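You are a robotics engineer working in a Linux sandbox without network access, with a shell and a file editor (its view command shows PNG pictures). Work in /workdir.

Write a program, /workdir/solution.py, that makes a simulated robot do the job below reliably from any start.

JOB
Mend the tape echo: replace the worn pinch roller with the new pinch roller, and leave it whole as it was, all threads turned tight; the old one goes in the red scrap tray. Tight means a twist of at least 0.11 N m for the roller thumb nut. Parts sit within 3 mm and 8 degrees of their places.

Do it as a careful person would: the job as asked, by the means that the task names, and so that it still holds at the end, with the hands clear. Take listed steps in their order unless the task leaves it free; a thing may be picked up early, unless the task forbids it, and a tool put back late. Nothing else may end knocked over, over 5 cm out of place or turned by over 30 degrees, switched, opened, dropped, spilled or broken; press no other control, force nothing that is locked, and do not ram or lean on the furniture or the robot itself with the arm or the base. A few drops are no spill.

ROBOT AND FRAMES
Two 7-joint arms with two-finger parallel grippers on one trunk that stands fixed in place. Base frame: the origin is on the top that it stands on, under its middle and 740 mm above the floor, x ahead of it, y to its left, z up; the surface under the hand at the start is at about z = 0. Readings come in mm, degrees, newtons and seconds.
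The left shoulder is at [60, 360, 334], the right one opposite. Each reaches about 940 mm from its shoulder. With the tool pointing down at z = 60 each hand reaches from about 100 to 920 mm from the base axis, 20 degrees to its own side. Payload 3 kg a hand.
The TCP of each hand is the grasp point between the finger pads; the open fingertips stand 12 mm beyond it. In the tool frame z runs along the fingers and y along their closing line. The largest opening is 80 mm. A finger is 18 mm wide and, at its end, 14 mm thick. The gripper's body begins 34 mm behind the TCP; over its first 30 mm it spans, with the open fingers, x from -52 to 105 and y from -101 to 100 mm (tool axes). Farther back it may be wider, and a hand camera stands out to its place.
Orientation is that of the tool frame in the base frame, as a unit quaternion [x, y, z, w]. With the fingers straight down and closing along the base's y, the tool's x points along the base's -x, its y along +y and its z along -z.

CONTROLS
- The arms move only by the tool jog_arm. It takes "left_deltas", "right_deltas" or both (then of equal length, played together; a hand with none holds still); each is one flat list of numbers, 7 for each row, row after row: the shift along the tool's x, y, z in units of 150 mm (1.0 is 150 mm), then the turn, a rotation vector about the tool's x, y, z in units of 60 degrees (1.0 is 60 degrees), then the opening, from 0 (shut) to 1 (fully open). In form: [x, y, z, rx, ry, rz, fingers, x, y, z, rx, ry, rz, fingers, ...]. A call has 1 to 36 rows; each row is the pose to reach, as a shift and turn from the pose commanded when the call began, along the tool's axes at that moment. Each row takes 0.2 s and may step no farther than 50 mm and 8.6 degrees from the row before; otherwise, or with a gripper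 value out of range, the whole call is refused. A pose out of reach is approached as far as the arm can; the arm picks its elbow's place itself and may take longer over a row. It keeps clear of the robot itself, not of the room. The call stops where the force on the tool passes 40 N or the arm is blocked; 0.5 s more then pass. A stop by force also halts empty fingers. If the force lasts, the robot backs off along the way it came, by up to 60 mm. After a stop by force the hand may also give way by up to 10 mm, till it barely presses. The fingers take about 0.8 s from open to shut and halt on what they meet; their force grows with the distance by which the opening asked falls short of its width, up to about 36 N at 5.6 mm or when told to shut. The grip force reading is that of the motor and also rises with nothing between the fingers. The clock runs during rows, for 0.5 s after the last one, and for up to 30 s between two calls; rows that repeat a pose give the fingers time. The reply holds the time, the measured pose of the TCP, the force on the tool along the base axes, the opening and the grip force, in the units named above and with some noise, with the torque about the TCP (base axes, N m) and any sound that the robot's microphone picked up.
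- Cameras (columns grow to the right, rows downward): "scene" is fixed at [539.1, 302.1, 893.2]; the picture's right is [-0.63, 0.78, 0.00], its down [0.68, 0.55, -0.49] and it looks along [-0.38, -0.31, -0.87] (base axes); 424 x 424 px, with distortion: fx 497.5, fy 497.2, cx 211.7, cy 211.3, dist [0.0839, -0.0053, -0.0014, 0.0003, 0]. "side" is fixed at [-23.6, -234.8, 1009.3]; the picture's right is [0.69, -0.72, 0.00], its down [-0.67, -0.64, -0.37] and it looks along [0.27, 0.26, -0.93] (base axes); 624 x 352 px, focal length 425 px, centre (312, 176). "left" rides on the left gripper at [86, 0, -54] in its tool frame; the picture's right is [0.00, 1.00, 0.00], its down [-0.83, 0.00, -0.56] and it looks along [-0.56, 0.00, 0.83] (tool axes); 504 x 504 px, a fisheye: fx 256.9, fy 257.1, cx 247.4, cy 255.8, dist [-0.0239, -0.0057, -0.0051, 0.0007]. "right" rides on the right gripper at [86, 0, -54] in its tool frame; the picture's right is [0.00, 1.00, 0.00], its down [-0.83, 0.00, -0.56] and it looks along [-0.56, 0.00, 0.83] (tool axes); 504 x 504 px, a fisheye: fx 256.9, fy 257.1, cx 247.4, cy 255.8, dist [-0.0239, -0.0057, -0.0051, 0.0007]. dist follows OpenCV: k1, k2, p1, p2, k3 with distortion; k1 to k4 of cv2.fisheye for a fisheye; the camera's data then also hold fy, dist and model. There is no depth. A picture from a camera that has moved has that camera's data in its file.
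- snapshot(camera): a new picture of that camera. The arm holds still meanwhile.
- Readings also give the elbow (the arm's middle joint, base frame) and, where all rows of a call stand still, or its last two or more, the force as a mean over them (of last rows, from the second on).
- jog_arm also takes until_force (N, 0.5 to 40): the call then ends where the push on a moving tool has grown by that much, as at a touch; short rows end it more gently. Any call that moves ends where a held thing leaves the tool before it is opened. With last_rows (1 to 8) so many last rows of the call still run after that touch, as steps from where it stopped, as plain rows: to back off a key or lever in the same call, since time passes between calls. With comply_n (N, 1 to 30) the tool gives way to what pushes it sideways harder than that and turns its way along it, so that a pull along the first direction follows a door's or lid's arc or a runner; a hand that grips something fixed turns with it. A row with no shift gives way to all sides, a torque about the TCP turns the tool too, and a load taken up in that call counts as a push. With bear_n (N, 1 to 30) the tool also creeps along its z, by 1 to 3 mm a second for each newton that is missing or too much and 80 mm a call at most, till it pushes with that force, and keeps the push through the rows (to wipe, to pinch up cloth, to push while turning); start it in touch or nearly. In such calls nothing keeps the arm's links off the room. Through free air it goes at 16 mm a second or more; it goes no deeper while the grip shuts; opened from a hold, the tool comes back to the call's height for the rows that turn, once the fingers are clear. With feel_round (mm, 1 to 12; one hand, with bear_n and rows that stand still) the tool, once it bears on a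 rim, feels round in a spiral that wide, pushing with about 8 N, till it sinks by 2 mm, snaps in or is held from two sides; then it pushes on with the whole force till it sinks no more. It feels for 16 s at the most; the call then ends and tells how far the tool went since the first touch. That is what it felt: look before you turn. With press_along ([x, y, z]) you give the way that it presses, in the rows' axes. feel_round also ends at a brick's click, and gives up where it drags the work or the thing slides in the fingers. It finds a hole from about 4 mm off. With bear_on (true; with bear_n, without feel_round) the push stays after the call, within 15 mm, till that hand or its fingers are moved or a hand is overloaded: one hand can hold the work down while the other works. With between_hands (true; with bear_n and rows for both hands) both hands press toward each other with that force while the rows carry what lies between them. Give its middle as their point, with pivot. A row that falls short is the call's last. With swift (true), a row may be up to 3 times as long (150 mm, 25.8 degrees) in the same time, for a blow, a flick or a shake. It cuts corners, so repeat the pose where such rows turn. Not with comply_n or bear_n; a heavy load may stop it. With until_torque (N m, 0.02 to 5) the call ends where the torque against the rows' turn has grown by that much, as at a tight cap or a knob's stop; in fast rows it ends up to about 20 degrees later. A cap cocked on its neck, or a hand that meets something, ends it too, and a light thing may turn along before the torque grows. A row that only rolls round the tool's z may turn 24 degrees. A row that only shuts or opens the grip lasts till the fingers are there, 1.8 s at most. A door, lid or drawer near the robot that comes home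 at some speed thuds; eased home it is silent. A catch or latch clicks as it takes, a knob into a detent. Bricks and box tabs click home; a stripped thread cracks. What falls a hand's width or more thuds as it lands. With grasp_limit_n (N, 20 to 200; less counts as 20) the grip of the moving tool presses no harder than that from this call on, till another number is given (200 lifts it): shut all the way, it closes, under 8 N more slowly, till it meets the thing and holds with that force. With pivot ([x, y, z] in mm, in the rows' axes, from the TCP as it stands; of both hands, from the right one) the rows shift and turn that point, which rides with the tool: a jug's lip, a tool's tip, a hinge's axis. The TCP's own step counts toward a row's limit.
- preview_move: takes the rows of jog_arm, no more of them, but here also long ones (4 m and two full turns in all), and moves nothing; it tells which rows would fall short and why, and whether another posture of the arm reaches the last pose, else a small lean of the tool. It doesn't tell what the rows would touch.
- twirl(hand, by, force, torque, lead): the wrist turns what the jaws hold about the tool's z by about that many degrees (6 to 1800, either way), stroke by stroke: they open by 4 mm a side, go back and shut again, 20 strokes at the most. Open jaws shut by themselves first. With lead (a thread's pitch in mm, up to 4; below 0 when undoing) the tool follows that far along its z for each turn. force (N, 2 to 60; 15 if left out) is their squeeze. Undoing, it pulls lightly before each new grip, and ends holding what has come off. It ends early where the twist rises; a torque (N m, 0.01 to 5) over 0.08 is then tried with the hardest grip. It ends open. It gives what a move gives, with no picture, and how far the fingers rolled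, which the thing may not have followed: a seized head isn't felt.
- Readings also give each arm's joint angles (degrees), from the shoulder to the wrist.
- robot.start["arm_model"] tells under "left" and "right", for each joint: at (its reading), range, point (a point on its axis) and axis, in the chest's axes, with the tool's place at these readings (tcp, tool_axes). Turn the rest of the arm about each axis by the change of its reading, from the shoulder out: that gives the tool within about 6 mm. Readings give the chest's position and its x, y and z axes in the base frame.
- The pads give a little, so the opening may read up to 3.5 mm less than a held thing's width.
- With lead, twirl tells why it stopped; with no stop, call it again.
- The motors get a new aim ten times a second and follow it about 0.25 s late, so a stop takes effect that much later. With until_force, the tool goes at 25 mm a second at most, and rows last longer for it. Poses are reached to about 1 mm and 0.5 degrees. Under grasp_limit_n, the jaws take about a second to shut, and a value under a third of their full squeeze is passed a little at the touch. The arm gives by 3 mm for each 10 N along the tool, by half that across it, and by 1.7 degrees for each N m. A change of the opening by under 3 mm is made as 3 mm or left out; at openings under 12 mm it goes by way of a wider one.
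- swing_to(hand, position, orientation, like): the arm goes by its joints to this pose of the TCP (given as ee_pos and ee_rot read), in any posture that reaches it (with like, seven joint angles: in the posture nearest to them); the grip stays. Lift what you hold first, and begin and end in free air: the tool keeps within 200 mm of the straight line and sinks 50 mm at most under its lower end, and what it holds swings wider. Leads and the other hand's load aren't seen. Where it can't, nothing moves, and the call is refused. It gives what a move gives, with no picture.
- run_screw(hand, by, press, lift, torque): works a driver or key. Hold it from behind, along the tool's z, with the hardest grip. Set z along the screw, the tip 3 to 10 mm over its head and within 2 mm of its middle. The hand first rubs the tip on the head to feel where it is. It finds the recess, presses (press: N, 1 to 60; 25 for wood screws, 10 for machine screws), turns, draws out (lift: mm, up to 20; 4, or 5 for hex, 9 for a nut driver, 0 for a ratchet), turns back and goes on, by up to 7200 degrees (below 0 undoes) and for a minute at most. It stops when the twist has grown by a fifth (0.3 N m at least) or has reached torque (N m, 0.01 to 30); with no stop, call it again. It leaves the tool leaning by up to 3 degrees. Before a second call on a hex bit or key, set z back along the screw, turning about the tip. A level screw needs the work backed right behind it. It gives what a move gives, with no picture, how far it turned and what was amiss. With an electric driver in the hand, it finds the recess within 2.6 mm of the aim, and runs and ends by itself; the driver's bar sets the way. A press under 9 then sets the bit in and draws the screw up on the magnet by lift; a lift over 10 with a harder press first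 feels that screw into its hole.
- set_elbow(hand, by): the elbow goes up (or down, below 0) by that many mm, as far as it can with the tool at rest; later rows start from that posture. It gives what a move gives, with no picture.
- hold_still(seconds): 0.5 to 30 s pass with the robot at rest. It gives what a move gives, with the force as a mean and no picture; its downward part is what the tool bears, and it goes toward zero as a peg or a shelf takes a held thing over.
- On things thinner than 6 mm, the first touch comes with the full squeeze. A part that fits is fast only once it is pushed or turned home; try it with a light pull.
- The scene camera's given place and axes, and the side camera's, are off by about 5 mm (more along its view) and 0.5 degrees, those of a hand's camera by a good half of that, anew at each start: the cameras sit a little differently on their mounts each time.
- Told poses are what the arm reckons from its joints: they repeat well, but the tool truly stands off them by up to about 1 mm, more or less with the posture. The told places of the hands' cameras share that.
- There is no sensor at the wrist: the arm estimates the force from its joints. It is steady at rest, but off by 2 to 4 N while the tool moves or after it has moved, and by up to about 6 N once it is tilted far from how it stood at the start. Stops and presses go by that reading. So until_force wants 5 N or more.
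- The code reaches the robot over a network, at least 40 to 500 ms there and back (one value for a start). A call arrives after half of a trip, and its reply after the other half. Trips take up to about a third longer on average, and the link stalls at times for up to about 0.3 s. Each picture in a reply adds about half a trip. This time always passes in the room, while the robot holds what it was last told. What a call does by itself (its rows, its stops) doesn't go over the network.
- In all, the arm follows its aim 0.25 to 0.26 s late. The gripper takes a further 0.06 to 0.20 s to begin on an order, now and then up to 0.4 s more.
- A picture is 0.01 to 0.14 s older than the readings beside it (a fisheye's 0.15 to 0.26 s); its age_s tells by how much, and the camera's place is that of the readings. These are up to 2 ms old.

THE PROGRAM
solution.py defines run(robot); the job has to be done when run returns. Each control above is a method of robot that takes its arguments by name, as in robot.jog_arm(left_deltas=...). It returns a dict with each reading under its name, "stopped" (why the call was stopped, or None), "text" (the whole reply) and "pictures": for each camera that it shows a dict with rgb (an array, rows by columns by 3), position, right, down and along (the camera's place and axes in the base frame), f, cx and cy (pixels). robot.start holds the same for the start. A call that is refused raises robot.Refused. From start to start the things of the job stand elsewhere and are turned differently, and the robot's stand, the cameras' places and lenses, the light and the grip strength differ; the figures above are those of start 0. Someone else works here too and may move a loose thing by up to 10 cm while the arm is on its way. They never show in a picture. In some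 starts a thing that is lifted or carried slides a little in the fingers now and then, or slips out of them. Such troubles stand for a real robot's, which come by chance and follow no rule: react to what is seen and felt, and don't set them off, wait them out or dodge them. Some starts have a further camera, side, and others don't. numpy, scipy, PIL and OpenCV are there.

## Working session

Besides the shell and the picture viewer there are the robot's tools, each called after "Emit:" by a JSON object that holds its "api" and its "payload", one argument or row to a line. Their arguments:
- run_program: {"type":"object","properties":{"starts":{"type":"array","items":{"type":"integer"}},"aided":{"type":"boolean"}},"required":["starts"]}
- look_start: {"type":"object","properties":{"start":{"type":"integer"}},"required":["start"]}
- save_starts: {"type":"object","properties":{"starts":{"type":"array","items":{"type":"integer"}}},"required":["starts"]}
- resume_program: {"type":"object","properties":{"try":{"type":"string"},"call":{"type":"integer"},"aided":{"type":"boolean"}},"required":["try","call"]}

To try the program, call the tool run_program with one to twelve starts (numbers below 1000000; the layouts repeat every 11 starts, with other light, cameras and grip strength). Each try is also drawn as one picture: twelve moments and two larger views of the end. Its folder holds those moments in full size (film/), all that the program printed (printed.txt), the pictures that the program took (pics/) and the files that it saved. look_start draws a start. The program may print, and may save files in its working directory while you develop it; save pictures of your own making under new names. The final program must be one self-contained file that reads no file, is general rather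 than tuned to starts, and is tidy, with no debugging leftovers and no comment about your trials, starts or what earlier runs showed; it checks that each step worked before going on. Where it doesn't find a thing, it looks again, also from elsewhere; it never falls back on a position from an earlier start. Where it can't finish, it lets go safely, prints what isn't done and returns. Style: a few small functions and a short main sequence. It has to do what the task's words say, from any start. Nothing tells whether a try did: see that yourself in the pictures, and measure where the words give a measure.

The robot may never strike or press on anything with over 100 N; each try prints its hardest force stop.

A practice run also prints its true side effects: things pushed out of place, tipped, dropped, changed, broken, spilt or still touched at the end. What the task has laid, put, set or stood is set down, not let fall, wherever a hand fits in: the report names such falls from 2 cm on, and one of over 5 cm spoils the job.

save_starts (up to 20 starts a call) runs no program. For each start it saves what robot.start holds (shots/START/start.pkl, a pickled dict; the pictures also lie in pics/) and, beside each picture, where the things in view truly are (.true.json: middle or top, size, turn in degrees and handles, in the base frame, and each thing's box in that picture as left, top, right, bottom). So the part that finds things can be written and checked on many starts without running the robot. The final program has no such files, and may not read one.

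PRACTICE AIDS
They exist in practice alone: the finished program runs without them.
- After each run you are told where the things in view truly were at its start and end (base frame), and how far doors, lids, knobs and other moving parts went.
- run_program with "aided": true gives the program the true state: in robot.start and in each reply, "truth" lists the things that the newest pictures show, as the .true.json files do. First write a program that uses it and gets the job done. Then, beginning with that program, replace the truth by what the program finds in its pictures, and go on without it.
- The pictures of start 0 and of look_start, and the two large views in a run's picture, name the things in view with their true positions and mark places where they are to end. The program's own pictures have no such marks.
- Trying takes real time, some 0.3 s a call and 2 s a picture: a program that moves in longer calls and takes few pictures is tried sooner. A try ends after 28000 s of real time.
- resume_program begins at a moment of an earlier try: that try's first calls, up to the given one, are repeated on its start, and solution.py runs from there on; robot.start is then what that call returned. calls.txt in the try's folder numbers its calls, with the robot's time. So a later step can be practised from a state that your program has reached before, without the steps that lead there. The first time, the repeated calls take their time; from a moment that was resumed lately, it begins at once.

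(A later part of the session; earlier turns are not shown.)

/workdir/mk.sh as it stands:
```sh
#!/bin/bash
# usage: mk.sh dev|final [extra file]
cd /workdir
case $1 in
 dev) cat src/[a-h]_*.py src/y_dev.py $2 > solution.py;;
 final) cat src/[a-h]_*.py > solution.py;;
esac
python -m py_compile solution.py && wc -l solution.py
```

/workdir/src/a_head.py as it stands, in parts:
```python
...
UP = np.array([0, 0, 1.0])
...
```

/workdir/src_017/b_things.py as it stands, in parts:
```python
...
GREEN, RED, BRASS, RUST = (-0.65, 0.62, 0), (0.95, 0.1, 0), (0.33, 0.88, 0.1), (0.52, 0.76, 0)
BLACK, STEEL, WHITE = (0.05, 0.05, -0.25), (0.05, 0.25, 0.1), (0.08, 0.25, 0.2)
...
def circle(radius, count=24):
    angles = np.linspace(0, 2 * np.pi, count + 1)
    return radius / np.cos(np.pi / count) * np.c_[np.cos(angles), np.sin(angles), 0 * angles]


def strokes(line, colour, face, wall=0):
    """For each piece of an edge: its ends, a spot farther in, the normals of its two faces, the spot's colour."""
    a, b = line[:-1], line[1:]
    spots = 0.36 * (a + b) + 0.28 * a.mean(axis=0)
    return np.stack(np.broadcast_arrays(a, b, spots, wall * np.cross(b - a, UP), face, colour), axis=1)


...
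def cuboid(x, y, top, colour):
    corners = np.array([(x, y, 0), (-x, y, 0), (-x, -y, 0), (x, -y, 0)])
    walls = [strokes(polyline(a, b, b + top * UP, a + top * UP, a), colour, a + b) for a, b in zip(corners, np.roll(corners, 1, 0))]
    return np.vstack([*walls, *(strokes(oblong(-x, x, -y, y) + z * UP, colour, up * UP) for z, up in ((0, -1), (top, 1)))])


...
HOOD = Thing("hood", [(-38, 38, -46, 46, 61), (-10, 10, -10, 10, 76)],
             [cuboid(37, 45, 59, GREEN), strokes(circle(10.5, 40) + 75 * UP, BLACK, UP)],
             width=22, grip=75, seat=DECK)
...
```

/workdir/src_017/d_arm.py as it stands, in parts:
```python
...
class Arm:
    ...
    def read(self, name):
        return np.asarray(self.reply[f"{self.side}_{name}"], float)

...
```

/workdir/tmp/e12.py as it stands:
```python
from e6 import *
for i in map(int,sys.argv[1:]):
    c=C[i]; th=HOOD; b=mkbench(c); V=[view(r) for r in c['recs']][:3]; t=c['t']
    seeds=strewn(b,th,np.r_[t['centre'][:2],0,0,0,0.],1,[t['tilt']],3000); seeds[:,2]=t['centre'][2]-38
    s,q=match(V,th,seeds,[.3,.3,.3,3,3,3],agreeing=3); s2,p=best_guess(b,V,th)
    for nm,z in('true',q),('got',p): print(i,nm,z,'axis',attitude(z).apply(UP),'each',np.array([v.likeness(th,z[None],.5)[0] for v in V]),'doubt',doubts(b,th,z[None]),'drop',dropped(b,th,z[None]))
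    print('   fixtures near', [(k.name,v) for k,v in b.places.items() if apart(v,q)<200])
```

```bash
cd /workdir && export OMP_NUM_THREADS=1; cat tmp/e8.py; cd tmp; python e8.py; cd ..; python - <<'E'
def sub(f,a,b):
    s=open(f).read(); assert s.count(a)==1,(f,a,s.count(a)); open(f,'w').write(s.replace(a,b))
sub('src/b_things.py','''[cuboid(37, 45, 59, GREEN), strokes(circle(10.5, 40) + 75 * UP, BLACK, UP)],''','''[cuboid(37, 45, 59, GREEN), strokes(circle(1, 30) + 70 * UP, BLACK, UP), strokes(circle(1, 30), GREEN, -UP)],''')
E
cd tmp; python e8.py; python e12.py 13 153 145 22 132 | grep -v fixtures
```

```text
from e6 import *
def f(r):
    place=r['note'][2]; span=range(-12,13,2)
    s,p=match([view(r)],HOOD,place+lattice(span,span,[0],1.5*np.arange(-4,5,2),[0],[0]),[1.5,1.5,0,1.5,0,0])
    t=tplace(r['T'],'hood'); return [s,*(p-t)[:2],wrapped(p[3]-t[3],180),t[2]]
def g(rs):
    V=[view(r) for r in rs[:3]]; T={}
    for r in rs: T.update(r['T'])
    if 'hood' not in T: return [np.nan]*4
    t=tplace(T,'hood'); s,p=match(V,HOOD,lattice(range(40,700,12),range(-700,700,12),[DECK],range(-90,90,15),[0],[0]),[4,4,0,3,0,0])
    return [s,*(p-t)[:2],wrapped(p[3]-t[3],180)]
R=[r for r in I if r['note'] and r['note'][:2]==('find','hood') and 'hood' in r['T'] and r['T']['hood']['tilt']<2 and r['run'][:3] in('013','015') and leaning(r['note'][2])==0 and apart(r['note'][2],tplace(r['T'],'hood'))<10]
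from multiprocessing import Pool
cv2.setNumThreads(1)
with Pool(2) as P:
    a=np.array(P.map(f,R)); print(len(a),'find: min/med score',a[:,0].min(),np.median(a[:,0]),'err rms',a[:,1:4].std(0),'max',abs(a[:,1:4]).max(0))
    S=[[r for r in I if r['run']==k and r['note'] is None] for k in sorted({r['run'] for r in I if r['run'][:3] in('015','016')})]
    a=np.array(P.map(g,S)); print(np.nanmin(a[:,0]),np.nanmax(abs(a[:,1:]),0))
93 find: min/med score 0.8082486184634858 0.9795152616066504 err rms [0.55 0.47 0.51] max [1.45 1.24 1.66]
0.7531188857638451 [3.76 6.49 1.04]
93 find: min/med score 0.7533485184664794 1.009871180357211 err rms [0.58 0.48 0.46] max [1.21 1.31 1.47]
0.8533763928045963 [3.66 6.57 1.71]
13 true [ 475.96 -235.6    -0.34  -53.7   -73.47  -52.88] axis [-0.58  0.81 -0.01] each [1.15 1.1  0.84] doubt [0.05] drop [-0.53]
13 got [ 476.06 -235.56   -0.35  126.34  -73.37  -53.14] axis [-0.59  0.81 -0.01] each [1.16 1.1  0.84] doubt [0.05] drop [-0.55]
153 true [ 240.31 -297.66   -1.03  -73.28  -87.09  -24.84] axis [-0.27  0.96 -0.01] each [0.79 0.75 0.85] doubt [0.09] drop [-0.34]
153 got [ 240.32 -298.45   -2.37  -73.23  -87.19  -24.76] axis [-0.27  0.96 -0.01] each [0.81 0.74 0.86] doubt [0.09] drop [-0.24]
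145 true [ 387.92 -196.4    -0.82   17.4    26.35  -87.33] axis [-0.96 -0.29 -0.02] each [1.07 0.45 0.63] doubt [0.01] drop [-0.36]
145 got [ 387.89 -196.72   -1.42   17.55   26.56  -86.76] axis [-0.96 -0.29 -0.01] each [1.07 0.47 0.63] doubt [0.01] drop [-0.53]
22 true [ 257.56 -294.47    1.04   84.77  -20.73 -149.94] axis [-0.47  0.07 -0.88] each [0.95 0.67 1.04] doubt [0.01] drop [2.32]
22 got [ 257.19 -295.5     0.14 -107.37  -36.28 -146.62] axis [-0.47  0.12 -0.87] each [0.99 0.66 1.03] doubt [0.01] drop [2.9]
132 true [260.88 -37.03  71.94 -14.21  20.73  87.27] axis [ 0.97 -0.23  0.01] each [0.99 1.   0.96] doubt [0.] drop [71.68]
132 got [260.69 -37.18  71.77 -14.43  20.8   87.46] axis [ 0.97 -0.23  0.  ] each [1.   0.99 0.96] doubt [0.] drop [71.83]
```

```bash
cd /workdir && ./mk.sh final
```

```text
885 solution.py
```

Emit:
{"api": "run_program", "payload": {
  "starts": [94,95,96,97,98,99,100,101,102,103,104,105],
  "aided": false
}}

```text
start 94: the program ran to its end; ended at 789 s after 229 calls; force stops 0; side effects: none; picture: runs/018_start94/film.png
truly, at the start (base frame, mm): tape echo middle [214.0, 14.0, 55.0], turned -100.0 degrees; new pinch roller middle [250.0, -244.0, 8.0], turned -177.0 degrees; green roller hood middle [187.0, -48.0, 101.0], turned -100.0 degrees; red scrap tray inside top [211.0, 255.0, 4.0], turned -102.0 degrees; pen pot middle [560.0, 420.0, 49.0], turned -71.0 degrees; duct tape middle [570.0, -430.0, 24.0], turned -105.0 degrees; tape echo leaflet middle [509.0, -64.0, 133.0], turned -104.0 degrees; enamel mug middle [400.0, -500.0, 40.0], turned -102.0 degrees
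truly, at the end (base frame, mm): tape echo middle [213.0, 14.0, 55.0], turned -100.0 degrees; new pinch roller middle [181.0, -46.0, 84.0], turned -177.0 degrees; green roller hood middle [186.0, -47.0, 101.0], turned -100.0 degrees; worn pinch roller middle [212.0, 260.0, 12.0], turned -100.0 degrees; red scrap tray inside top [211.0, 256.0, 4.0], turned -102.0 degrees

start 95: the program ran to its end; ended at 689 s after 207 calls; force stops 0; side effects: none; picture: runs/018_start95/film.png
truly, at the start (base frame, mm): tape echo middle [294.0, -243.0, 55.0], turned -85.0 degrees; new pinch roller middle [206.0, -556.0, 8.0], turned 21.0 degrees; green roller hood middle [283.0, -310.0, 101.0], turned -85.0 degrees; red scrap tray inside top [187.0, -2.0, 4.0], turned -63.0 degrees; tape echo leaflet middle [596.0, -281.0, 133.0], turned -90.0 degrees; enamel mug middle [400.0, -700.0, 40.0], turned -102.0 degrees; duct tape middle [570.0, -630.0, 24.0], turned -105.0 degrees
truly, at the end (base frame, mm): tape echo middle [294.0, -243.0, 55.0], turned -85.0 degrees; green roller hood middle [283.0, -310.0, 101.0], turned -86.0 degrees; worn pinch roller middle [191.0, -1.0, 12.0], turned -86.0 degrees; red scrap tray inside top [187.0, -3.0, 4.0], turned -63.0 degrees

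start 96: the program ran to its end; ended at 734 s after 206 calls; force stops 0; side effects: none; picture: runs/018_start96/film.png
truly, at the start (base frame, mm): tape echo middle [265.0, 26.0, 55.0], turned -107.0 degrees; new pinch roller middle [381.0, -255.0, 8.0], turned -75.0 degrees; green roller hood middle [231.0, -31.0, 101.0], turned -107.0 degrees; red scrap tray inside top [246.0, 323.0, 4.0], turned -127.0 degrees; tape echo leaflet middle [561.0, 6.0, 133.0], turned -98.0 degrees; duct tape middle [570.0, -380.0, 24.0], turned -105.0 degrees; pen pot middle [560.0, 470.0, 49.0], turned -71.0 degrees; enamel mug middle [400.0, -450.0, 40.0], turned -102.0 degrees
truly, at the end (base frame, mm): tape echo middle [264.0, 27.0, 55.0], turned -108.0 degrees; new pinch roller middle [223.0, -28.0, 84.0], turned -76.0 degrees; green roller hood middle [229.0, -30.0, 102.0], turned -108.0 degrees; worn pinch roller middle [245.0, 323.0, 12.0], turned -111.0 degrees; red scrap tray inside top [247.0, 324.0, 4.0], turned -127.0 degrees

start 97: the program ran to its end; ended at 702 s after 204 calls; force stops 0; side effects: none; picture: runs/018_start97/film.png
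truly, at the start (base frame, mm): tape echo middle [284.0, -148.0, 55.0], turned -82.0 degrees; new pinch roller middle [121.0, -70.0, 8.0], turned 126.0 degrees; green roller hood middle [277.0, -215.0, 101.0], turned -82.0 degrees; red scrap tray inside top [93.0, 150.0, 4.0], turned -92.0 degrees; tape echo leaflet middle [542.0, -30.0, 133.0], turned -87.0 degrees; enamel mug middle [350.0, -550.0, 40.0], turned -102.0 degrees; duct tape middle [520.0, -480.0, 24.0], turned -105.0 degrees
truly, at the end (base frame, mm): tape echo middle [284.0, -148.0, 55.0], turned -82.0 degrees; new pinch roller middle [271.0, -215.0, 84.0], turned 126.0 degrees; green roller hood middle [277.0, -215.0, 101.0], turned -81.0 degrees; worn pinch roller middle [94.0, 152.0, 12.0], turned -82.0 degrees; red scrap tray inside top [93.0, 151.0, 4.0], turned -92.0 degrees

start 98: the program ran to its end; ended at 724 s after 244 calls; force stops 0; side effects: none; picture: runs/018_start98/film.png
truly, at the start (base frame, mm): tape echo middle [285.0, -99.0, 55.0], turned -68.0 degrees; new pinch roller middle [224.0, -381.0, 8.0], turned 20.0 degrees; green roller hood middle [294.0, -165.0, 101.0], turned -68.0 degrees; red scrap tray inside top [199.0, 195.0, 4.0], turned -103.0 degrees; duct tape middle [520.0, -530.0, 24.0], turned -105.0 degrees; enamel mug middle [350.0, -600.0, 40.0], turned -102.0 degrees; tape echo leaflet middle [563.0, -184.0, 133.0], turned -88.0 degrees
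truly, at the end (base frame, mm): tape echo middle [285.0, -99.0, 55.0], turned -68.0 degrees; new pinch roller middle [289.0, -167.0, 84.0], turned 21.0 degrees; green roller hood middle [294.0, -165.0, 101.0], turned -68.0 degrees; worn pinch roller middle [199.0, 197.0, 12.0], turned -69.0 degrees; red scrap tray inside top [199.0, 195.0, 4.0], turned -103.0 degrees

start 99: the program ran to its end; ended at 686 s after 204 calls; force stops 0; side effects: none; picture: runs/018_start99/film.png
truly, at the start (base frame, mm): tape echo middle [210.0, -76.0, 55.0], turned -102.0 degrees; new pinch roller middle [260.0, -285.0, 8.0], turned 143.0 degrees; green roller hood middle [181.0, -136.0, 101.0], turned -102.0 degrees; red scrap tray inside top [310.0, 207.0, 4.0], turned -76.0 degrees; tape echo leaflet middle [529.0, 24.0, 133.0], turned -91.0 degrees; duct tape middle [520.0, -480.0, 24.0], turned -105.0 degrees; enamel mug middle [350.0, -550.0, 40.0], turned -102.0 degrees
truly, at the end (base frame, mm): tape echo middle [210.0, -76.0, 55.0], turned -102.0 degrees; new pinch roller middle [174.0, -135.0, 84.0], turned 168.0 degrees; green roller hood middle [180.0, -136.0, 101.0], turned -102.0 degrees; worn pinch roller middle [313.0, 208.0, 12.0], turned -102.0 degrees; red scrap tray inside top [311.0, 207.0, 4.0], turned -76.0 degrees

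start 100: the program ran to its end; ended at 656 s after 184 calls; force stops 1, the hardest at 40 N; side effects: none; picture: runs/018_start100/film.png
truly, at the start (base frame, mm): tape echo middle [246.0, 23.0, 55.0], turned -74.0 degrees; new pinch roller middle [204.0, -281.0, 8.0], turned 53.0 degrees; green roller hood middle [248.0, -44.0, 101.0], turned -74.0 degrees; red scrap tray inside top [274.0, 339.0, 4.0], turned -101.0 degrees; tape echo leaflet middle [560.0, 70.0, 133.0], turned -89.0 degrees; duct tape middle [520.0, -380.0, 24.0], turned -105.0 degrees; pen pot middle [510.0, 470.0, 49.0], turned -71.0 degrees; red scrap tray middle [274.0, 339.0, 18.0], turned -101.0 degrees
truly, at the end (base frame, mm): tape echo middle [246.0, 23.0, 55.0], turned -74.0 degrees; new pinch roller middle [242.0, -46.0, 84.0], turned 53.0 degrees; green roller hood middle [248.0, -44.0, 101.0], turned -75.0 degrees; worn pinch roller middle [275.0, 344.0, 12.0], turned -74.0 degrees; red scrap tray inside top [274.0, 340.0, 4.0], turned -101.0 degrees

start 101: the program ran to its end; ended at 719 s after 186 calls; force stops 0; side effects: none; picture: runs/018_start101/film.png
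truly, at the start (base frame, mm): tape echo middle [271.0, 105.0, 55.0], turned -84.0 degrees; new pinch roller middle [116.0, 8.0, 8.0], turned -71.0 degrees; green roller hood middle [262.0, 39.0, 101.0], turned -84.0 degrees; red scrap tray inside top [246.0, 380.0, 4.0], turned -91.0 degrees; tape echo leaflet middle [513.0, 77.0, 133.0], turned -89.0 degrees; pen pot middle [510.0, 520.0, 49.0], turned -71.0 degrees; insulating tape middle [330.0, 600.0, 10.0], turned -76.0 degrees
truly, at the end (base frame, mm): tape echo middle [271.0, 105.0, 55.0], turned -84.0 degrees; new pinch roller middle [256.0, 38.0, 84.0], turned -88.0 degrees; green roller hood middle [262.0, 39.0, 101.0], turned -84.0 degrees; worn pinch roller middle [250.0, 385.0, 12.0], turned -68.0 degrees; red scrap tray inside top [246.0, 381.0, 4.0], turned -91.0 degrees

start 102: the program ran to its end; ended at 788 s after 221 calls; force stops 0; side effects: none; picture: runs/018_start102/film.png
truly, at the start (base frame, mm): tape echo middle [288.0, -97.0, 55.0], turned -119.0 degrees; new pinch roller middle [431.0, -325.0, 8.0], turned -70.0 degrees; green roller hood middle [243.0, -146.0, 101.0], turned -119.0 degrees; red scrap tray inside top [278.0, 183.0, 4.0], turned -74.0 degrees; tape echo leaflet middle [599.0, -102.0, 133.0], turned -96.0 degrees; duct tape middle [570.0, -530.0, 24.0], turned -105.0 degrees; enamel mug middle [400.0, -600.0, 40.0], turned -102.0 degrees
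truly, at the end (base frame, mm): tape echo middle [288.0, -97.0, 55.0], turned -119.0 degrees; new pinch roller middle [237.0, -143.0, 84.0], turned -83.0 degrees; green roller hood middle [242.0, -146.0, 101.0], turned -119.0 degrees; worn pinch roller middle [282.0, 181.0, 12.0], turned -120.0 degrees; red scrap tray inside top [279.0, 184.0, 4.0], turned -74.0 degrees

start 103: the program ran to its end; ended at 787 s after 242 calls; force stops 2, the hardest at 50 N; side effects: none; picture: runs/018_start103/film.png
truly, at the start (base frame, mm): tape echo middle [270.0, 69.0, 55.0], turned -75.0 degrees; new pinch roller middle [173.0, -266.0, 8.0], turned -114.0 degrees; green roller hood middle [272.0, 2.0, 101.0], turned -75.0 degrees; red scrap tray inside top [254.0, 391.0, 4.0], turned -103.0 degrees; tape echo leaflet middle [590.0, 159.0, 133.0], turned -85.0 degrees; duct tape middle [570.0, -330.0, 24.0], turned -105.0 degrees; pen pot middle [560.0, 520.0, 49.0], turned -71.0 degrees; enamel mug middle [400.0, -400.0, 40.0], turned -102.0 degrees
truly, at the end (base frame, mm): tape echo middle [270.0, 69.0, 55.0], turned -75.0 degrees; new pinch roller middle [265.0, 0.0, 84.0], turned -131.0 degrees; white roller washer middle [265.0, 1.0, 96.0], turned -108.0 degrees; roller thumb nut middle [266.0, 1.0, 107.0], turned 17.0 degrees; green roller hood middle [271.0, 2.0, 101.0], turned -75.0 degrees; worn pinch roller middle [253.0, 391.0, 12.0], turned -82.0 degrees; red scrap tray inside top [255.0, 392.0, 4.0], turned -103.0 degrees

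start 104: the program ran to its end; ended at 675 s after 206 calls; force stops 0; side effects: none; picture: runs/018_start104/film.png
truly, at the start (base frame, mm): tape echo middle [223.0, -35.0, 55.0], turned -92.0 degrees; new pinch roller middle [294.0, -244.0, 8.0], turned -51.0 degrees; green roller hood middle [204.0, -100.0, 101.0], turned -92.0 degrees; red scrap tray inside top [247.0, 264.0, 4.0], turned -108.0 degrees; tape echo leaflet middle [483.0, -48.0, 133.0], turned -94.0 degrees; duct tape middle [570.0, -430.0, 24.0], turned -105.0 degrees; enamel mug middle [400.0, -500.0, 40.0], turned -102.0 degrees
truly, at the end (base frame, mm): tape echo middle [222.0, -35.0, 55.0], turned -92.0 degrees; new pinch roller middle [197.0, -99.0, 84.0], turned -28.0 degrees; green roller hood middle [204.0, -100.0, 101.0], turned -92.0 degrees; worn pinch roller middle [249.0, 266.0, 12.0], turned -92.0 degrees; red scrap tray inside top [248.0, 265.0, 4.0], turned -108.0 degrees

start 105: the program ran to its end; ended at 791 s after 230 calls; force stops 0; side effects: none; picture: runs/018_start105/film.png
truly, at the start (base frame, mm): tape echo middle [214.0, 14.0, 55.0], turned -100.0 degrees; new pinch roller middle [250.0, -244.0, 8.0], turned -177.0 degrees; green roller hood middle [187.0, -48.0, 101.0], turned -100.0 degrees; red scrap tray inside top [211.0, 255.0, 4.0], turned -102.0 degrees; tape echo leaflet middle [509.0, -64.0, 133.0], turned -104.0 degrees; duct tape middle [570.0, -430.0, 24.0], turned -105.0 degrees; pen pot middle [560.0, 420.0, 49.0], turned -71.0 degrees; enamel mug middle [400.0, -500.0, 40.0], turned -102.0 degrees
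truly, at the end (base frame, mm): tape echo middle [211.0, 16.0, 55.0], turned -101.0 degrees; new pinch roller middle [176.0, -44.0, 84.0], turned -166.0 degrees; green roller hood middle [182.0, -45.0, 102.0], turned -101.0 degrees; worn pinch roller middle [210.0, 255.0, 12.0], turned -123.0 degrees; red scrap tray inside top [211.0, 256.0, 4.0], turned -102.0 degrees
```

```bash
cd /workdir; ls runs/018_start103 | head; cat runs/018_*/printed.txt | head; wc -l runs/018_start103/calls.txt; sed -n '1,12p' runs/018_start103/calls.txt | cut -c1-260; grep -il "force" runs/018_*/calls.txt | wc -l
```

```text
calls.txt
film
film.png
pics
printed.txt
solution.py
242 runs/018_start103/calls.txt
1 0.9 s jog_arm
2 3.0 s swing_to
3 3.3 s snapshot
4 4.6 s jog_arm
5 7.7 s swing_to
6 8.0 s snapshot
7 10.7 s jog_arm
8 11.1 s snapshot
9 14.6 s jog_arm
10 14.9 s snapshot
11 16.8 s jog_arm
12 19.0 s swing_to
0
```

View /workdir/runs/018_start103/film.png

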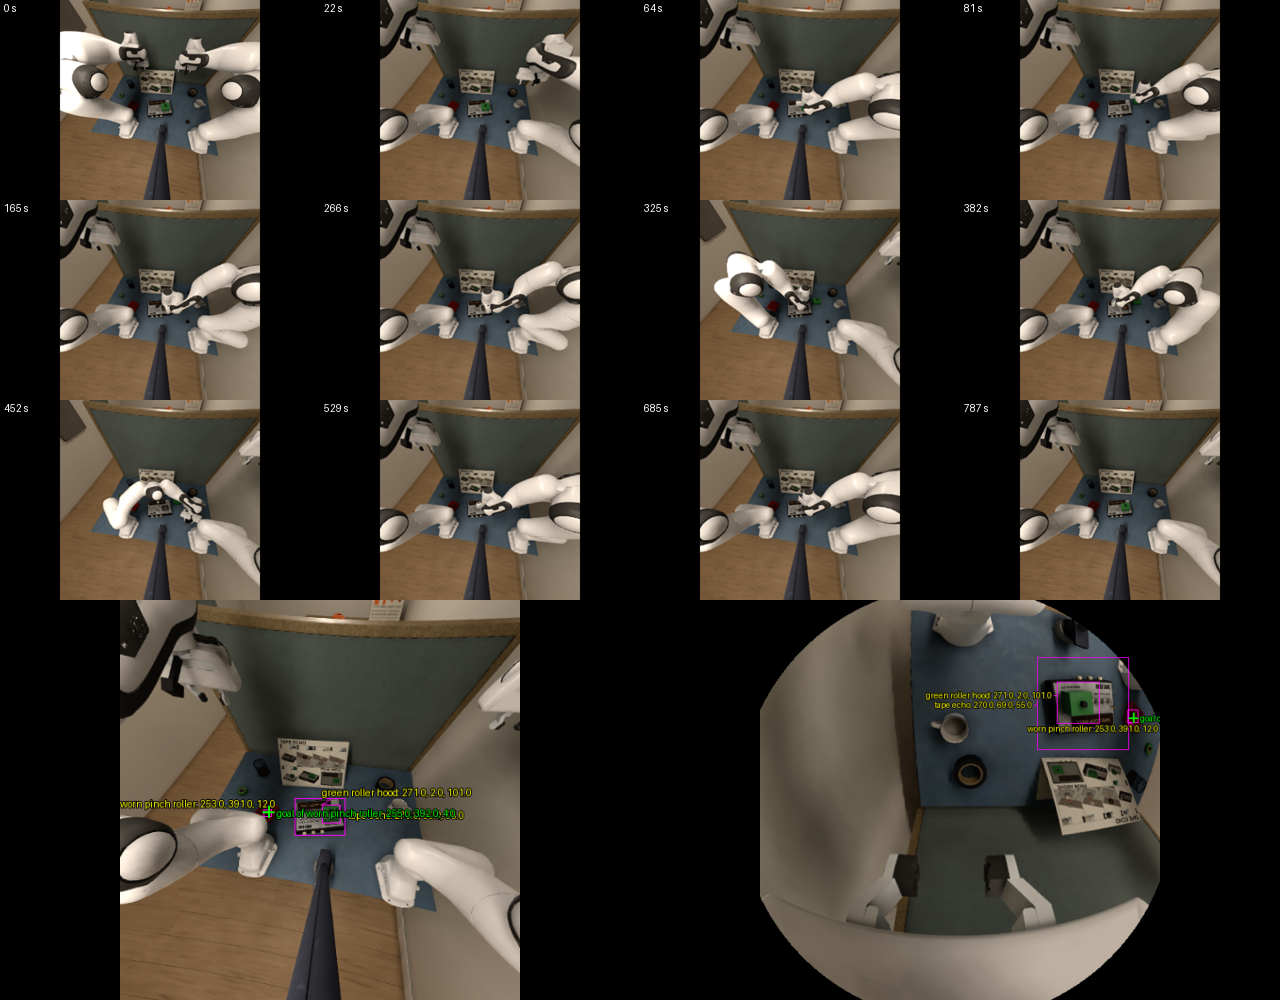

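```bash
cd /workdir && cp solution.py tmp/final_018.py && cp -r src src_018 && ./mk.sh dev
```

```text
963 solution.py
```

Emit:
{"api": "run_program", "payload": {
  "starts": [96,98,100,102,103,105],
  "aided": true
}}

```text
start 96: the program ran to its end; ended at 730 s after 206 calls; force stops 1, the hardest at 40 N; side effects: none; picture: runs/019_start96/film.png
truly, at the start (base frame, mm): tape echo middle [265.0, 26.0, 55.0], turned -107.0 degrees; new pinch roller middle [381.0, -255.0, 8.0], turned -75.0 degrees; green roller hood middle [231.0, -31.0, 101.0], turned -107.0 degrees; red scrap tray inside top [246.0, 323.0, 4.0], turned -127.0 degrees; tape echo leaflet middle [561.0, 6.0, 133.0], turned -98.0 degrees; duct tape middle [570.0, -380.0, 24.0], turned -105.0 degrees; pen pot middle [560.0, 470.0, 49.0], turned -71.0 degrees; enamel mug middle [400.0, -450.0, 40.0], turned -102.0 degrees
truly, at the end (base frame, mm): tape echo middle [262.0, 28.0, 55.0], turned -108.0 degrees; new pinch roller middle [222.0, -27.0, 84.0], turned -99.0 degrees; green roller hood middle [227.0, -29.0, 102.0], turned -108.0 degrees; worn pinch roller middle [245.0, 324.0, 12.0], turned -110.0 degrees; red scrap tray inside top [246.0, 323.0, 4.0], turned -127.0 degrees

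start 98: the program ran to its end; ended at 1218 s after 481 calls; force stops 0; side effects: none; picture: runs/019_start98/film.png
truly, at the start (base frame, mm): tape echo middle [285.0, -99.0, 55.0], turned -68.0 degrees; new pinch roller middle [224.0, -381.0, 8.0], turned 20.0 degrees; green roller hood middle [294.0, -165.0, 101.0], turned -68.0 degrees; red scrap tray inside top [199.0, 195.0, 4.0], turned -103.0 degrees; duct tape middle [520.0, -530.0, 24.0], turned -105.0 degrees; enamel mug middle [350.0, -600.0, 40.0], turned -102.0 degrees; tape echo leaflet middle [563.0, -184.0, 133.0], turned -88.0 degrees
truly, at the end (base frame, mm): tape echo middle [285.0, -99.0, 55.0], turned -68.0 degrees; new pinch roller middle [224.0, -381.0, 8.0], turned 20.0 degrees; green roller hood middle [294.0, -165.0, 102.0], turned -68.0 degrees; red scrap tray inside top [199.0, 195.0, 4.0], turned -103.0 degrees
Stopped: the hood does not get to its place. Not done: hood off, thumb nut off, washer off, worn roller into the tray, new roller on, washer on, thumb nut on and tight, hood on.

start 100: the program ran to its end; ended at 708 s after 208 calls; force stops 0; side effects: none; picture: runs/019_start100/film.png
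truly, at the start (base frame, mm): tape echo middle [246.0, 23.0, 55.0], turned -74.0 degrees; new pinch roller middle [204.0, -281.0, 8.0], turned 53.0 degrees; green roller hood middle [248.0, -44.0, 101.0], turned -74.0 degrees; red scrap tray inside top [274.0, 339.0, 4.0], turned -101.0 degrees; tape echo leaflet middle [560.0, 70.0, 133.0], turned -89.0 degrees; duct tape middle [520.0, -380.0, 24.0], turned -105.0 degrees; pen pot middle [510.0, 470.0, 49.0], turned -71.0 degrees; red scrap tray middle [274.0, 339.0, 18.0], turned -101.0 degrees
truly, at the end (base frame, mm): tape echo middle [246.0, 23.0, 55.0], turned -74.0 degrees; new pinch roller middle [242.0, -45.0, 84.0], turned 54.0 degrees; green roller hood middle [248.0, -44.0, 101.0], turned -74.0 degrees; worn pinch roller middle [275.0, 340.0, 12.0], turned -75.0 degrees; red scrap tray inside top [274.0, 340.0, 4.0], turned -101.0 degrees

start 102: the program ran to its end; ended at 785 s after 221 calls; force stops 0; side effects: none; picture: runs/019_start102/film.png
truly, at the start (base frame, mm): tape echo middle [288.0, -97.0, 55.0], turned -119.0 degrees; new pinch roller middle [431.0, -325.0, 8.0], turned -70.0 degrees; green roller hood middle [243.0, -146.0, 101.0], turned -119.0 degrees; red scrap tray inside top [278.0, 183.0, 4.0], turned -74.0 degrees; tape echo leaflet middle [599.0, -102.0, 133.0], turned -96.0 degrees; duct tape middle [570.0, -530.0, 24.0], turned -105.0 degrees; enamel mug middle [400.0, -600.0, 40.0], turned -102.0 degrees
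truly, at the end (base frame, mm): tape echo middle [288.0, -97.0, 55.0], turned -119.0 degrees; new pinch roller middle [237.0, -143.0, 84.0], turned -70.0 degrees; green roller hood middle [243.0, -146.0, 101.0], turned -119.0 degrees; worn pinch roller middle [283.0, 182.0, 12.0], turned -119.0 degrees; red scrap tray inside top [279.0, 184.0, 4.0], turned -74.0 degrees

start 103: the program ran to its end; ended at 826 s after 266 calls; force stops 1, the hardest at 99 N; side effects: none; picture: runs/019_start103/film.png
truly, at the start (base frame, mm): tape echo middle [270.0, 69.0, 55.0], turned -75.0 degrees; new pinch roller middle [173.0, -266.0, 8.0], turned -114.0 degrees; green roller hood middle [272.0, 2.0, 101.0], turned -75.0 degrees; red scrap tray inside top [254.0, 391.0, 4.0], turned -103.0 degrees; tape echo leaflet middle [590.0, 159.0, 133.0], turned -85.0 degrees; duct tape middle [570.0, -330.0, 24.0], turned -105.0 degrees; pen pot middle [560.0, 520.0, 49.0], turned -71.0 degrees; enamel mug middle [400.0, -400.0, 40.0], turned -102.0 degrees
truly, at the end (base frame, mm): tape echo middle [270.0, 69.0, 55.0], turned -75.0 degrees; new pinch roller middle [265.0, 0.0, 84.0], turned 126.0 degrees; white roller washer middle [266.0, 0.0, 96.0], turned -97.0 degrees; roller thumb nut middle [266.0, 0.0, 107.0], turned 111.0 degrees; green roller hood middle [271.0, 2.0, 101.0], turned -75.0 degrees; worn pinch roller middle [257.0, 391.0, 12.0], turned -74.0 degrees; red scrap tray inside top [254.0, 392.0, 4.0], turned -103.0 degrees

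start 105: the program ran to its end; ended at 795 s after 227 calls; force stops 0; side effects: none; picture: runs/019_start105/film.png
truly, at the start (base frame, mm): tape echo middle [214.0, 14.0, 55.0], turned -100.0 degrees; new pinch roller middle [250.0, -244.0, 8.0], turned -177.0 degrees; green roller hood middle [187.0, -48.0, 101.0], turned -100.0 degrees; red scrap tray inside top [211.0, 255.0, 4.0], turned -102.0 degrees; tape echo leaflet middle [509.0, -64.0, 133.0], turned -104.0 degrees; duct tape middle [570.0, -430.0, 24.0], turned -105.0 degrees; pen pot middle [560.0, 420.0, 49.0], turned -71.0 degrees; enamel mug middle [400.0, -500.0, 40.0], turned -102.0 degrees
truly, at the end (base frame, mm): tape echo middle [212.0, 15.0, 55.0], turned -101.0 degrees; new pinch roller middle [177.0, -44.0, 84.0], turned -146.0 degrees; green roller hood middle [184.0, -45.0, 102.0], turned -101.0 degrees; worn pinch roller middle [210.0, 261.0, 12.0], turned -99.0 degrees; red scrap tray inside top [211.0, 256.0, 4.0], turned -102.0 degrees
```

```bash
cd /workdir; grep -v "^      T\|preview" runs/019_start98/log.txt | sed -n '20,62p' | cut -c1-330
```

```text
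      M leaflet 3 views 199485 score 0.95 [ 469.  -189.8    0.     2.5    0.     0. ] err [ 1.9 -2.4  0.   0.5] tilt 0 6.1s
      M tape echo 3 views 2 score 0.62 [ 289.8 -167.7    0.    21.7    0.     0. ] err [ 0.8 -0.2  0.  -0.3] tilt 0 0.1s
15 t47 next_leg>first_followable>make_way_for>rest jog_a r {'right_deltas': 1} [ 389.3 -299.2  399.3] y0.1 p-20.1 op 80.0 g 0.0 F [-0.2, 1.4, 0.0] q [  2 -27   5 133   5  94   6]  
16 t49 next_leg>first_followable>make_way_for>rest swing r {'position': [340.0, -388.8, 620.0], 'orientation': [0, 1, 0, 0], 'like': [0, -42, 0, 112, 0, 110, 0]} [ 339.6 -389.3  620.8] y-0.1 p0.1 op 80.0 g 0.0 F [0.3, 1.2, -0.4] q [ -1 -41  -2 112  -2 108  -3]  
   LEG hood aside left cost 0.90 [ 295.3 -165.5  137.    12.     0. ] [ 385. -295.   75.   12.    0.] [ 385.  -295.     0.    21.7    0.     0. ] 1.1s
18 t50 take>reach>travel jog_a l {'left_deltas': 1} [340.1 389.6 619.9] y-0.0 p-0.1 op 36.5 g 0.1 F [0.4, 0.4, -0.2] q [  0 -41  -3 112  -2 109  -3]  
19 t55 take>reach>travel jog_a l {'left_deltas': 22} [312.7  50.  342.7] y7.2 p0.1 op 36.5 g 0.1 F [0.7, 1.2, 0.1] q [  6 -35  40 143  23  67  38]  
20 t58 take>reach>travel jog_a l {'left_deltas': 14} [ 294.9 -166.3  165.7] y12.0 p-0.1 op 36.5 g 0.0 F [0.3, 0.4, 0.2] q [ 14  29  53 120 -32  47 100]  
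21 t59 take>reach>lower jog_a l {'left_deltas': 1, 'until_force': 12} [ 295.3 -165.8  165.9] y12.0 p-0.1 op 36.5 g 0.1 F [0.5, 0.3, 0.5] q [ 14  29  53 120 -32  47 100]  
22 snap left take>find>find ('find', 'hood', array([ 295.3, -165.5,   62. ,   21.7,    0. ,    0. ]), array([ 289.8, -167.7,    0. ,   21.7,    0. ,    0. ]))
      M hood 1 views 845 score 0.91 [ 294.2 -164.7   62.    22.2    0.     0. ] err [ 0.2  0.3 -1.   0.2] tilt 0 0.3s
23 t60 take>reach>lower jog_a l {'left_deltas': 1, 'until_force': 12} [ 294.8 -164.9  165.9] y11.9 p0.1 op 36.5 g 0.1 F [-0.1, 0.9, 0.1] q [ 14  29  53 120 -32  46 100]  
24 t62 take>lower jog_a l {'left_deltas': 6, 'until_force': 12} [ 294.  -164.4  136.9] y11.9 p-0.1 op 36.5 g 0.1 F [0.3, 0.4, 1.3] q [ 17  32  50 120 -35  44 101]  
25 t63 take>grip jog_a l {'left_deltas': 2} [ 294.  -164.4  136.9] y11.9 p-0.1 op 21.2 g 29.6 F [0.7, 0.8, 1.8] q [ 17  32  50 120 -35  44 101] {'heard': 'pop'} 
26 t65 deliver>put>travel jog_a l {'left_deltas': 5} [ 293.3 -164.1  202.5] y11.9 p-0.1 op 0.0 g 21.5 F [0.0, 0.6, 0.8] q [ 11  25  58 120 -28  50  97]  stopped in row 5 (left hand): the held thing left the tool; the commanded pose is now the measured one
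27 t66 deliver>let_go>grip jog_a l {'left_deltas': 2} [ 293.7 -163.9  202.4] y11.9 p-0.1 op 36.0 g 0.0 F [0.6, 0.4, 0.9] q [ 11  25  58 120 -28  50  97]  
28 t67 deliver>let_go jog_a l {'left_deltas': 3} [ 293.6 -164.1  231.8] y11.9 p-0.1 op 36.0 g 0.0 F [1.1, 1.2, -0.5] q [  9  22  60 119 -24  52  94]  
29 t69 deliver>let_go>lift_elbow set_e l {'by': 300} [ 293.3 -164.3  231.7] y11.9 p0.0 op 36.0 g 0.0 F [1.2, 1.8, 0.3] q [ 46  12  21 120  -6  49  82]  
   SEARCH hood [ 293.3 -164.1    0.    21.7    0.     0. ]
31 t70 search>search>views_round>travel jog_a l {'left_deltas': 1} [ 293.5 -164.1  231.4] y11.9 p0.0 op 36.0 g 0.0 F [1.2, 1.8, 0.3] q [ 45  12  21 120  -6  49  82]  
32 t73 search>search>views_round>travel jog_a l {'left_deltas': 12} [ 381.7 -190.7  200.4] y-66.4 p-20.0 op 36.0 g 0.1 F [-0.8, 0.2, 1.2] q [ 41  38  26  84 -17  82   3]  
33 snap left deliver>search>search>views_round ('search', 'hood', array([ 293.3, -164.1,    0. ,   21.7,    0. ,    0. ]), array([ 289.8, -167.7,    0. ,   21.7,    0. ,    0. ]), {'hood': array([ 293.3, -164.1,    0. ,   21.7,    0. ,    0. ]), 'tray': array([200.5, 195.7,   0. ,  77.3,   0. ,   0. ]), 'new roller': array([ 225
35 t74 search>search>views_round>travel jog_a l {'left_deltas': 1} [ 381.5 -190.6  200.1] y-66.1 p-19.9 op 36.0 g 0.0 F [-0.4, 0.1, 1.1] q [ 41  38  26  84 -17  82   4]  
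36 t76 search>search>views_round>travel jog_a l {'left_deltas': 7} [ 253.8 -247.5  199.8] y-65.8 p-19.9 op 36.0 g 0.1 F [1.0, 0.5, 0.9] q [ 50  39  29  84 -14  81  15]  
37 snap left deliver>search>search>views_round ('search', 'hood', array([ 293.3, -164.1,    0. ,   21.7,    0. ,    0. ]), array([ 289.8, -167.7,    0. ,   21.7,    0. ,    0. ]), {'hood': array([ 293.3, -164.1,    0. ,   21.7,    0. ,    0. ]), 'tray': array([200.5, 195.7,   0. ,  77.3,   0. ,   0. ]), 'new roller': array([ 225
39 t77 search>search>views_round>travel jog_a l {'left_deltas': 1} [ 253.7 -247.5  199.9] y-65.7 p-20.0 op 36.0 g 0.1 F [1.1, 0.5, 1.6] q [ 50  39  29  84 -14  81  15]  
40 t79 search>search>views_round>travel jog_a l {'left_deltas': 6} [ 353.6 -301.6  200.1] y-66.2 p-19.9 op 36.0 g 0.1 F [0.5, 0.4, 0.9] q [ 58  65  23  34 -19 102   5]  
41 snap left deliver>search>search>views_round ('search', 'hood', array([ 293.3, -164.1,    0. ,   21.7,    0. ,    0. ]), array([ 289.8, -167.7,    0. ,   21.7,    0. ,    0. ]), {'hood': array([ 293.3, -164.1,    0. ,   21.7,    0. ,    0. ]), 'tray': array([200.5, 195.7,   0. ,  77.3,   0. ,   0. ]), 'new roller': array([ 225
      M tape echo 3 views 30000 score 0.49 [ 282.9 -169.1    0.    21.3    0.     0. ] err [-6.  -1.6  0.  -0.7] tilt 0  <<<< 4.6s
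43 t85 search>search>views_round>travel jog_a l {'left_deltas': 1} [ 353.5 -301.4  200.1] y-66.1 p-20.0 op 36.0 g 0.2 F [0.5, 0.4, 0.8] q [ 58  65  23  34 -19 102   5]  
44 t88 search>search>views_round>travel jog_a l {'left_deltas': 11} [ 269.4 -109.4  200.5] y-66.2 p-19.9 op 36.0 g 0.1 F [0.1, -0.3, 1.6] q [ 37  17  30 117  -8  69   6]  
45 snap left deliver>search>search>views_round ('search', 'hood', array([ 293.3, -164.1,    0. ,   21.7,    0. ,    0. ]), array([ 289.8, -167.7,    0. ,   21.7,    0. ,    0. ]), {'hood': array([ 293.3, -164.1,    0. ,   21.7,    0. ,    0. ]), 'tray': array([200.5, 195.7,   0. ,  77.3,   0. ,   0. ]), 'new roller': array([ 225
      M tape echo 4 views 30000 score 0.49 [ 282.9 -169.1    0.    21.3    0.     0. ] err [-6.1 -1.6  0.  -0.7] tilt 0  <<<< 6.5s
46 t97 search>views_round>make_way_for>rest jog_a l {'left_deltas': 6} [ 269.7 -110.2  339.3] y-66.2 p-20.1 op 36.0 g 0.0 F [0.9, -0.8, 0.1] q [ 36   8  32 107  -3  87   3]  
47 t99 search>views_round>make_way_for>rest swing l {'position': [340.0, 388.8, 620.0], 'orientation': [0, 1, 0, 0], 'like': [0, -42, 0, 112, 0, 110, 0]} [339.9 388.8 619.4] y0.1 p0.2 op 36.0 g 0.0 F [1.6, 0.3, -0.4] q [ -1 -41  -3 113  -2 108  -3]  
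49 t100 search>search>views_round>travel jog_a r {'right_deltas': 1} [ 340.4 -388.7  619.7] y-0.0 p0.0 op 80.0 g 0.0 F [0.9, 1.5, -0.3] q [ -1 -41  -2 112  -2 108  -3]  
50 t105 search>search>views_round>travel jog_a r {'right_deltas': 22} [ 302.5 -129.4  277.7] y32.6 p-16.2 op 80.0 g 0.0 F [0.7, 0.5, 0.2] q [ 18 -26  23 149  12  72  -1]  
51 t106 search>search>views_round>travel jog_a r {'right_deltas': 5} [293.9 -71.  199.9] y39.9 p-20.0 op 80.0 g 0.0 F [-0.7, 0.3, 0.0] q [ 20  -8  30 146   8  62   4]  
52 snap right deliver>search>search>views_round ('search', 'hood', array([ 293.3, -164.1,    0. ,   21.7,    0. ,    0. ]), array([ 289.8, -167.7,    0. ,   21.7,    0. ,    0. ]), {'hood': array([ 293.3, -164.1,    0. ,   21.7,    0. ,    0. ]), 'tray': array([200.5, 195.7,   0. ,  77.3,   0. ,   0. ]), 'new roller': array([ 22
      M tape echo 5 views 30000 score 0.50 [ 288.8 -167.     0.    22.     0.     0. ] err [-0.2  0.5  0.   0. ] tilt 0 7.9s
      M hood 5 views 60000 score 0.65 [ 277.2 -156.    68.1   30.7   34.8  -85.3] err [-16.8   9.    4.1   8.7] tilt 0  <<<< 43.2s
      M hood 5 views 3000 score 0.33 [ 294.5 -157.7  100.    22.3    0.     0. ] err [ 0.5  7.3 36.   0.3] tilt 0  <<<< 2.3s
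      M hood 5 views 3000 score 0.49 [ 299.7 -160.3   71.3   34.8   12.8   -4.3] err [ 5.7  4.7  7.3 12.8] tilt 0  <<<< 2.4s
```

```bash
cd /workdir && grep -n "force on the tool\|passed\|blocked" runs/019_start{103,96}/log.txt | grep -v "changed by" | cut -c1-420; grep -n "LEG\|SEARCH" runs/019_start103/log.txt | cut -c1-200
```

```text
runs/019_start103/log.txt:305:198 t667 deliver>put>screw_tight>tighten twirl r {'by': 1800, 'lead': 1.0, 'force': 20, 'torque': 0.16} [265.2   0.9 114.1] y84.2 p1.1 op 24.7 g 18.1 F [-1.1, -1.4, 4.9] q [ 26   4  34 154  -6  21 -20] {'fingers rolled': 287.0} the force on the tool passed its limit at 99 N (the readings are from after the stop); the commanded pose is now the measured one
runs/019_start96/log.txt:234:154 t480 deliver>put>slide_on>press jog_a l {'left_deltas': 8, 'bear_n': 8, 'feel_round': 4} [224.6 -30.6 106.7] y-4.4 p-0.1 op 26.4 g 33.0 F [1.2, 0.4, -2.4] q [  4  13  58 151 -27  25  82]  stopped in row 7 (left hand): the force on the tool passed its limit at 40 N (the readings are from after the stop); the commanded pose is n
32:   LEG hood aside right cost 0.70 [271.8  -1.3 137.   16.    0. ] [ 400. -130.   75.   16.    0.] [ 400.  -130.     0.    15.5    0.     0. ] 1.1s
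58:   LEG thumb nut aside right cost 0.04 [266.1  -2.9 114.5  16.    0. ] [342.   33.8  85.5  16.    0. ] [342.   33.8  72.   15.5   0.    0. ] 0.1s
94:   LEG washer aside right cost 0.10 [266.1  -2.9 105.5  28.    0. ] [325.9  91.6  85.5  64.    0. ] [325.9  91.6  72.   15.5   0.    0. ] 0.1s
123:   LEG worn roller tray right cost 1.40 [266.1  -2.9  90.  212.    0. ] [255.1 387.1  18.  212.    0. ] [255.1 387.1   4.   76.3   0.    0. ] 1.1s
180:   LEG new roller seat left cost 2.71 [ 172.6 -268.8   16.2 -124.    15. ] [ 307.2  159.    88.2 -208.    15. ] [307.2 159.   72.   15.5   0.    0. ] 1.5s
214:   LEG new roller seat right cost 0.21 [306.5 159.4  86.   16.    0. ] [266.1  -2.9  90.   16.    0. ] [266.1  -2.9  76.   15.5   0.    0. ] 0.2s
248:   LEG washer seat right cost 0.11 [326.   91.4  85.5  64.    0. ] [264.    0.3 105.5  28.    0. ] [264.    0.3  92.   14.9   0.    0. ] 0.1s
280:   LEG thumb nut seat right cost 0.04 [341.7  34.   85.5  16.    0. ] [264.4   0.4 114.5  16.    0. ] [264.4   0.4 101.   15.    0.    0. ] 0.2s
319:   LEG hood seat right cost 0.12 [ 399.9 -129.9   75.    16.     0. ] [270.    2.  137.   15.5   0. ] [270.    2.   62.   14.9   0.    0. ] 7.0s
384:   LEG hood seat right cost 0.10 [ 400.1 -130.3   75.    12.     0. ] [269.8   1.5 137.   16.1   0. ] [269.8   1.5  62.   14.2   0.    0. ] 6.3s
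```

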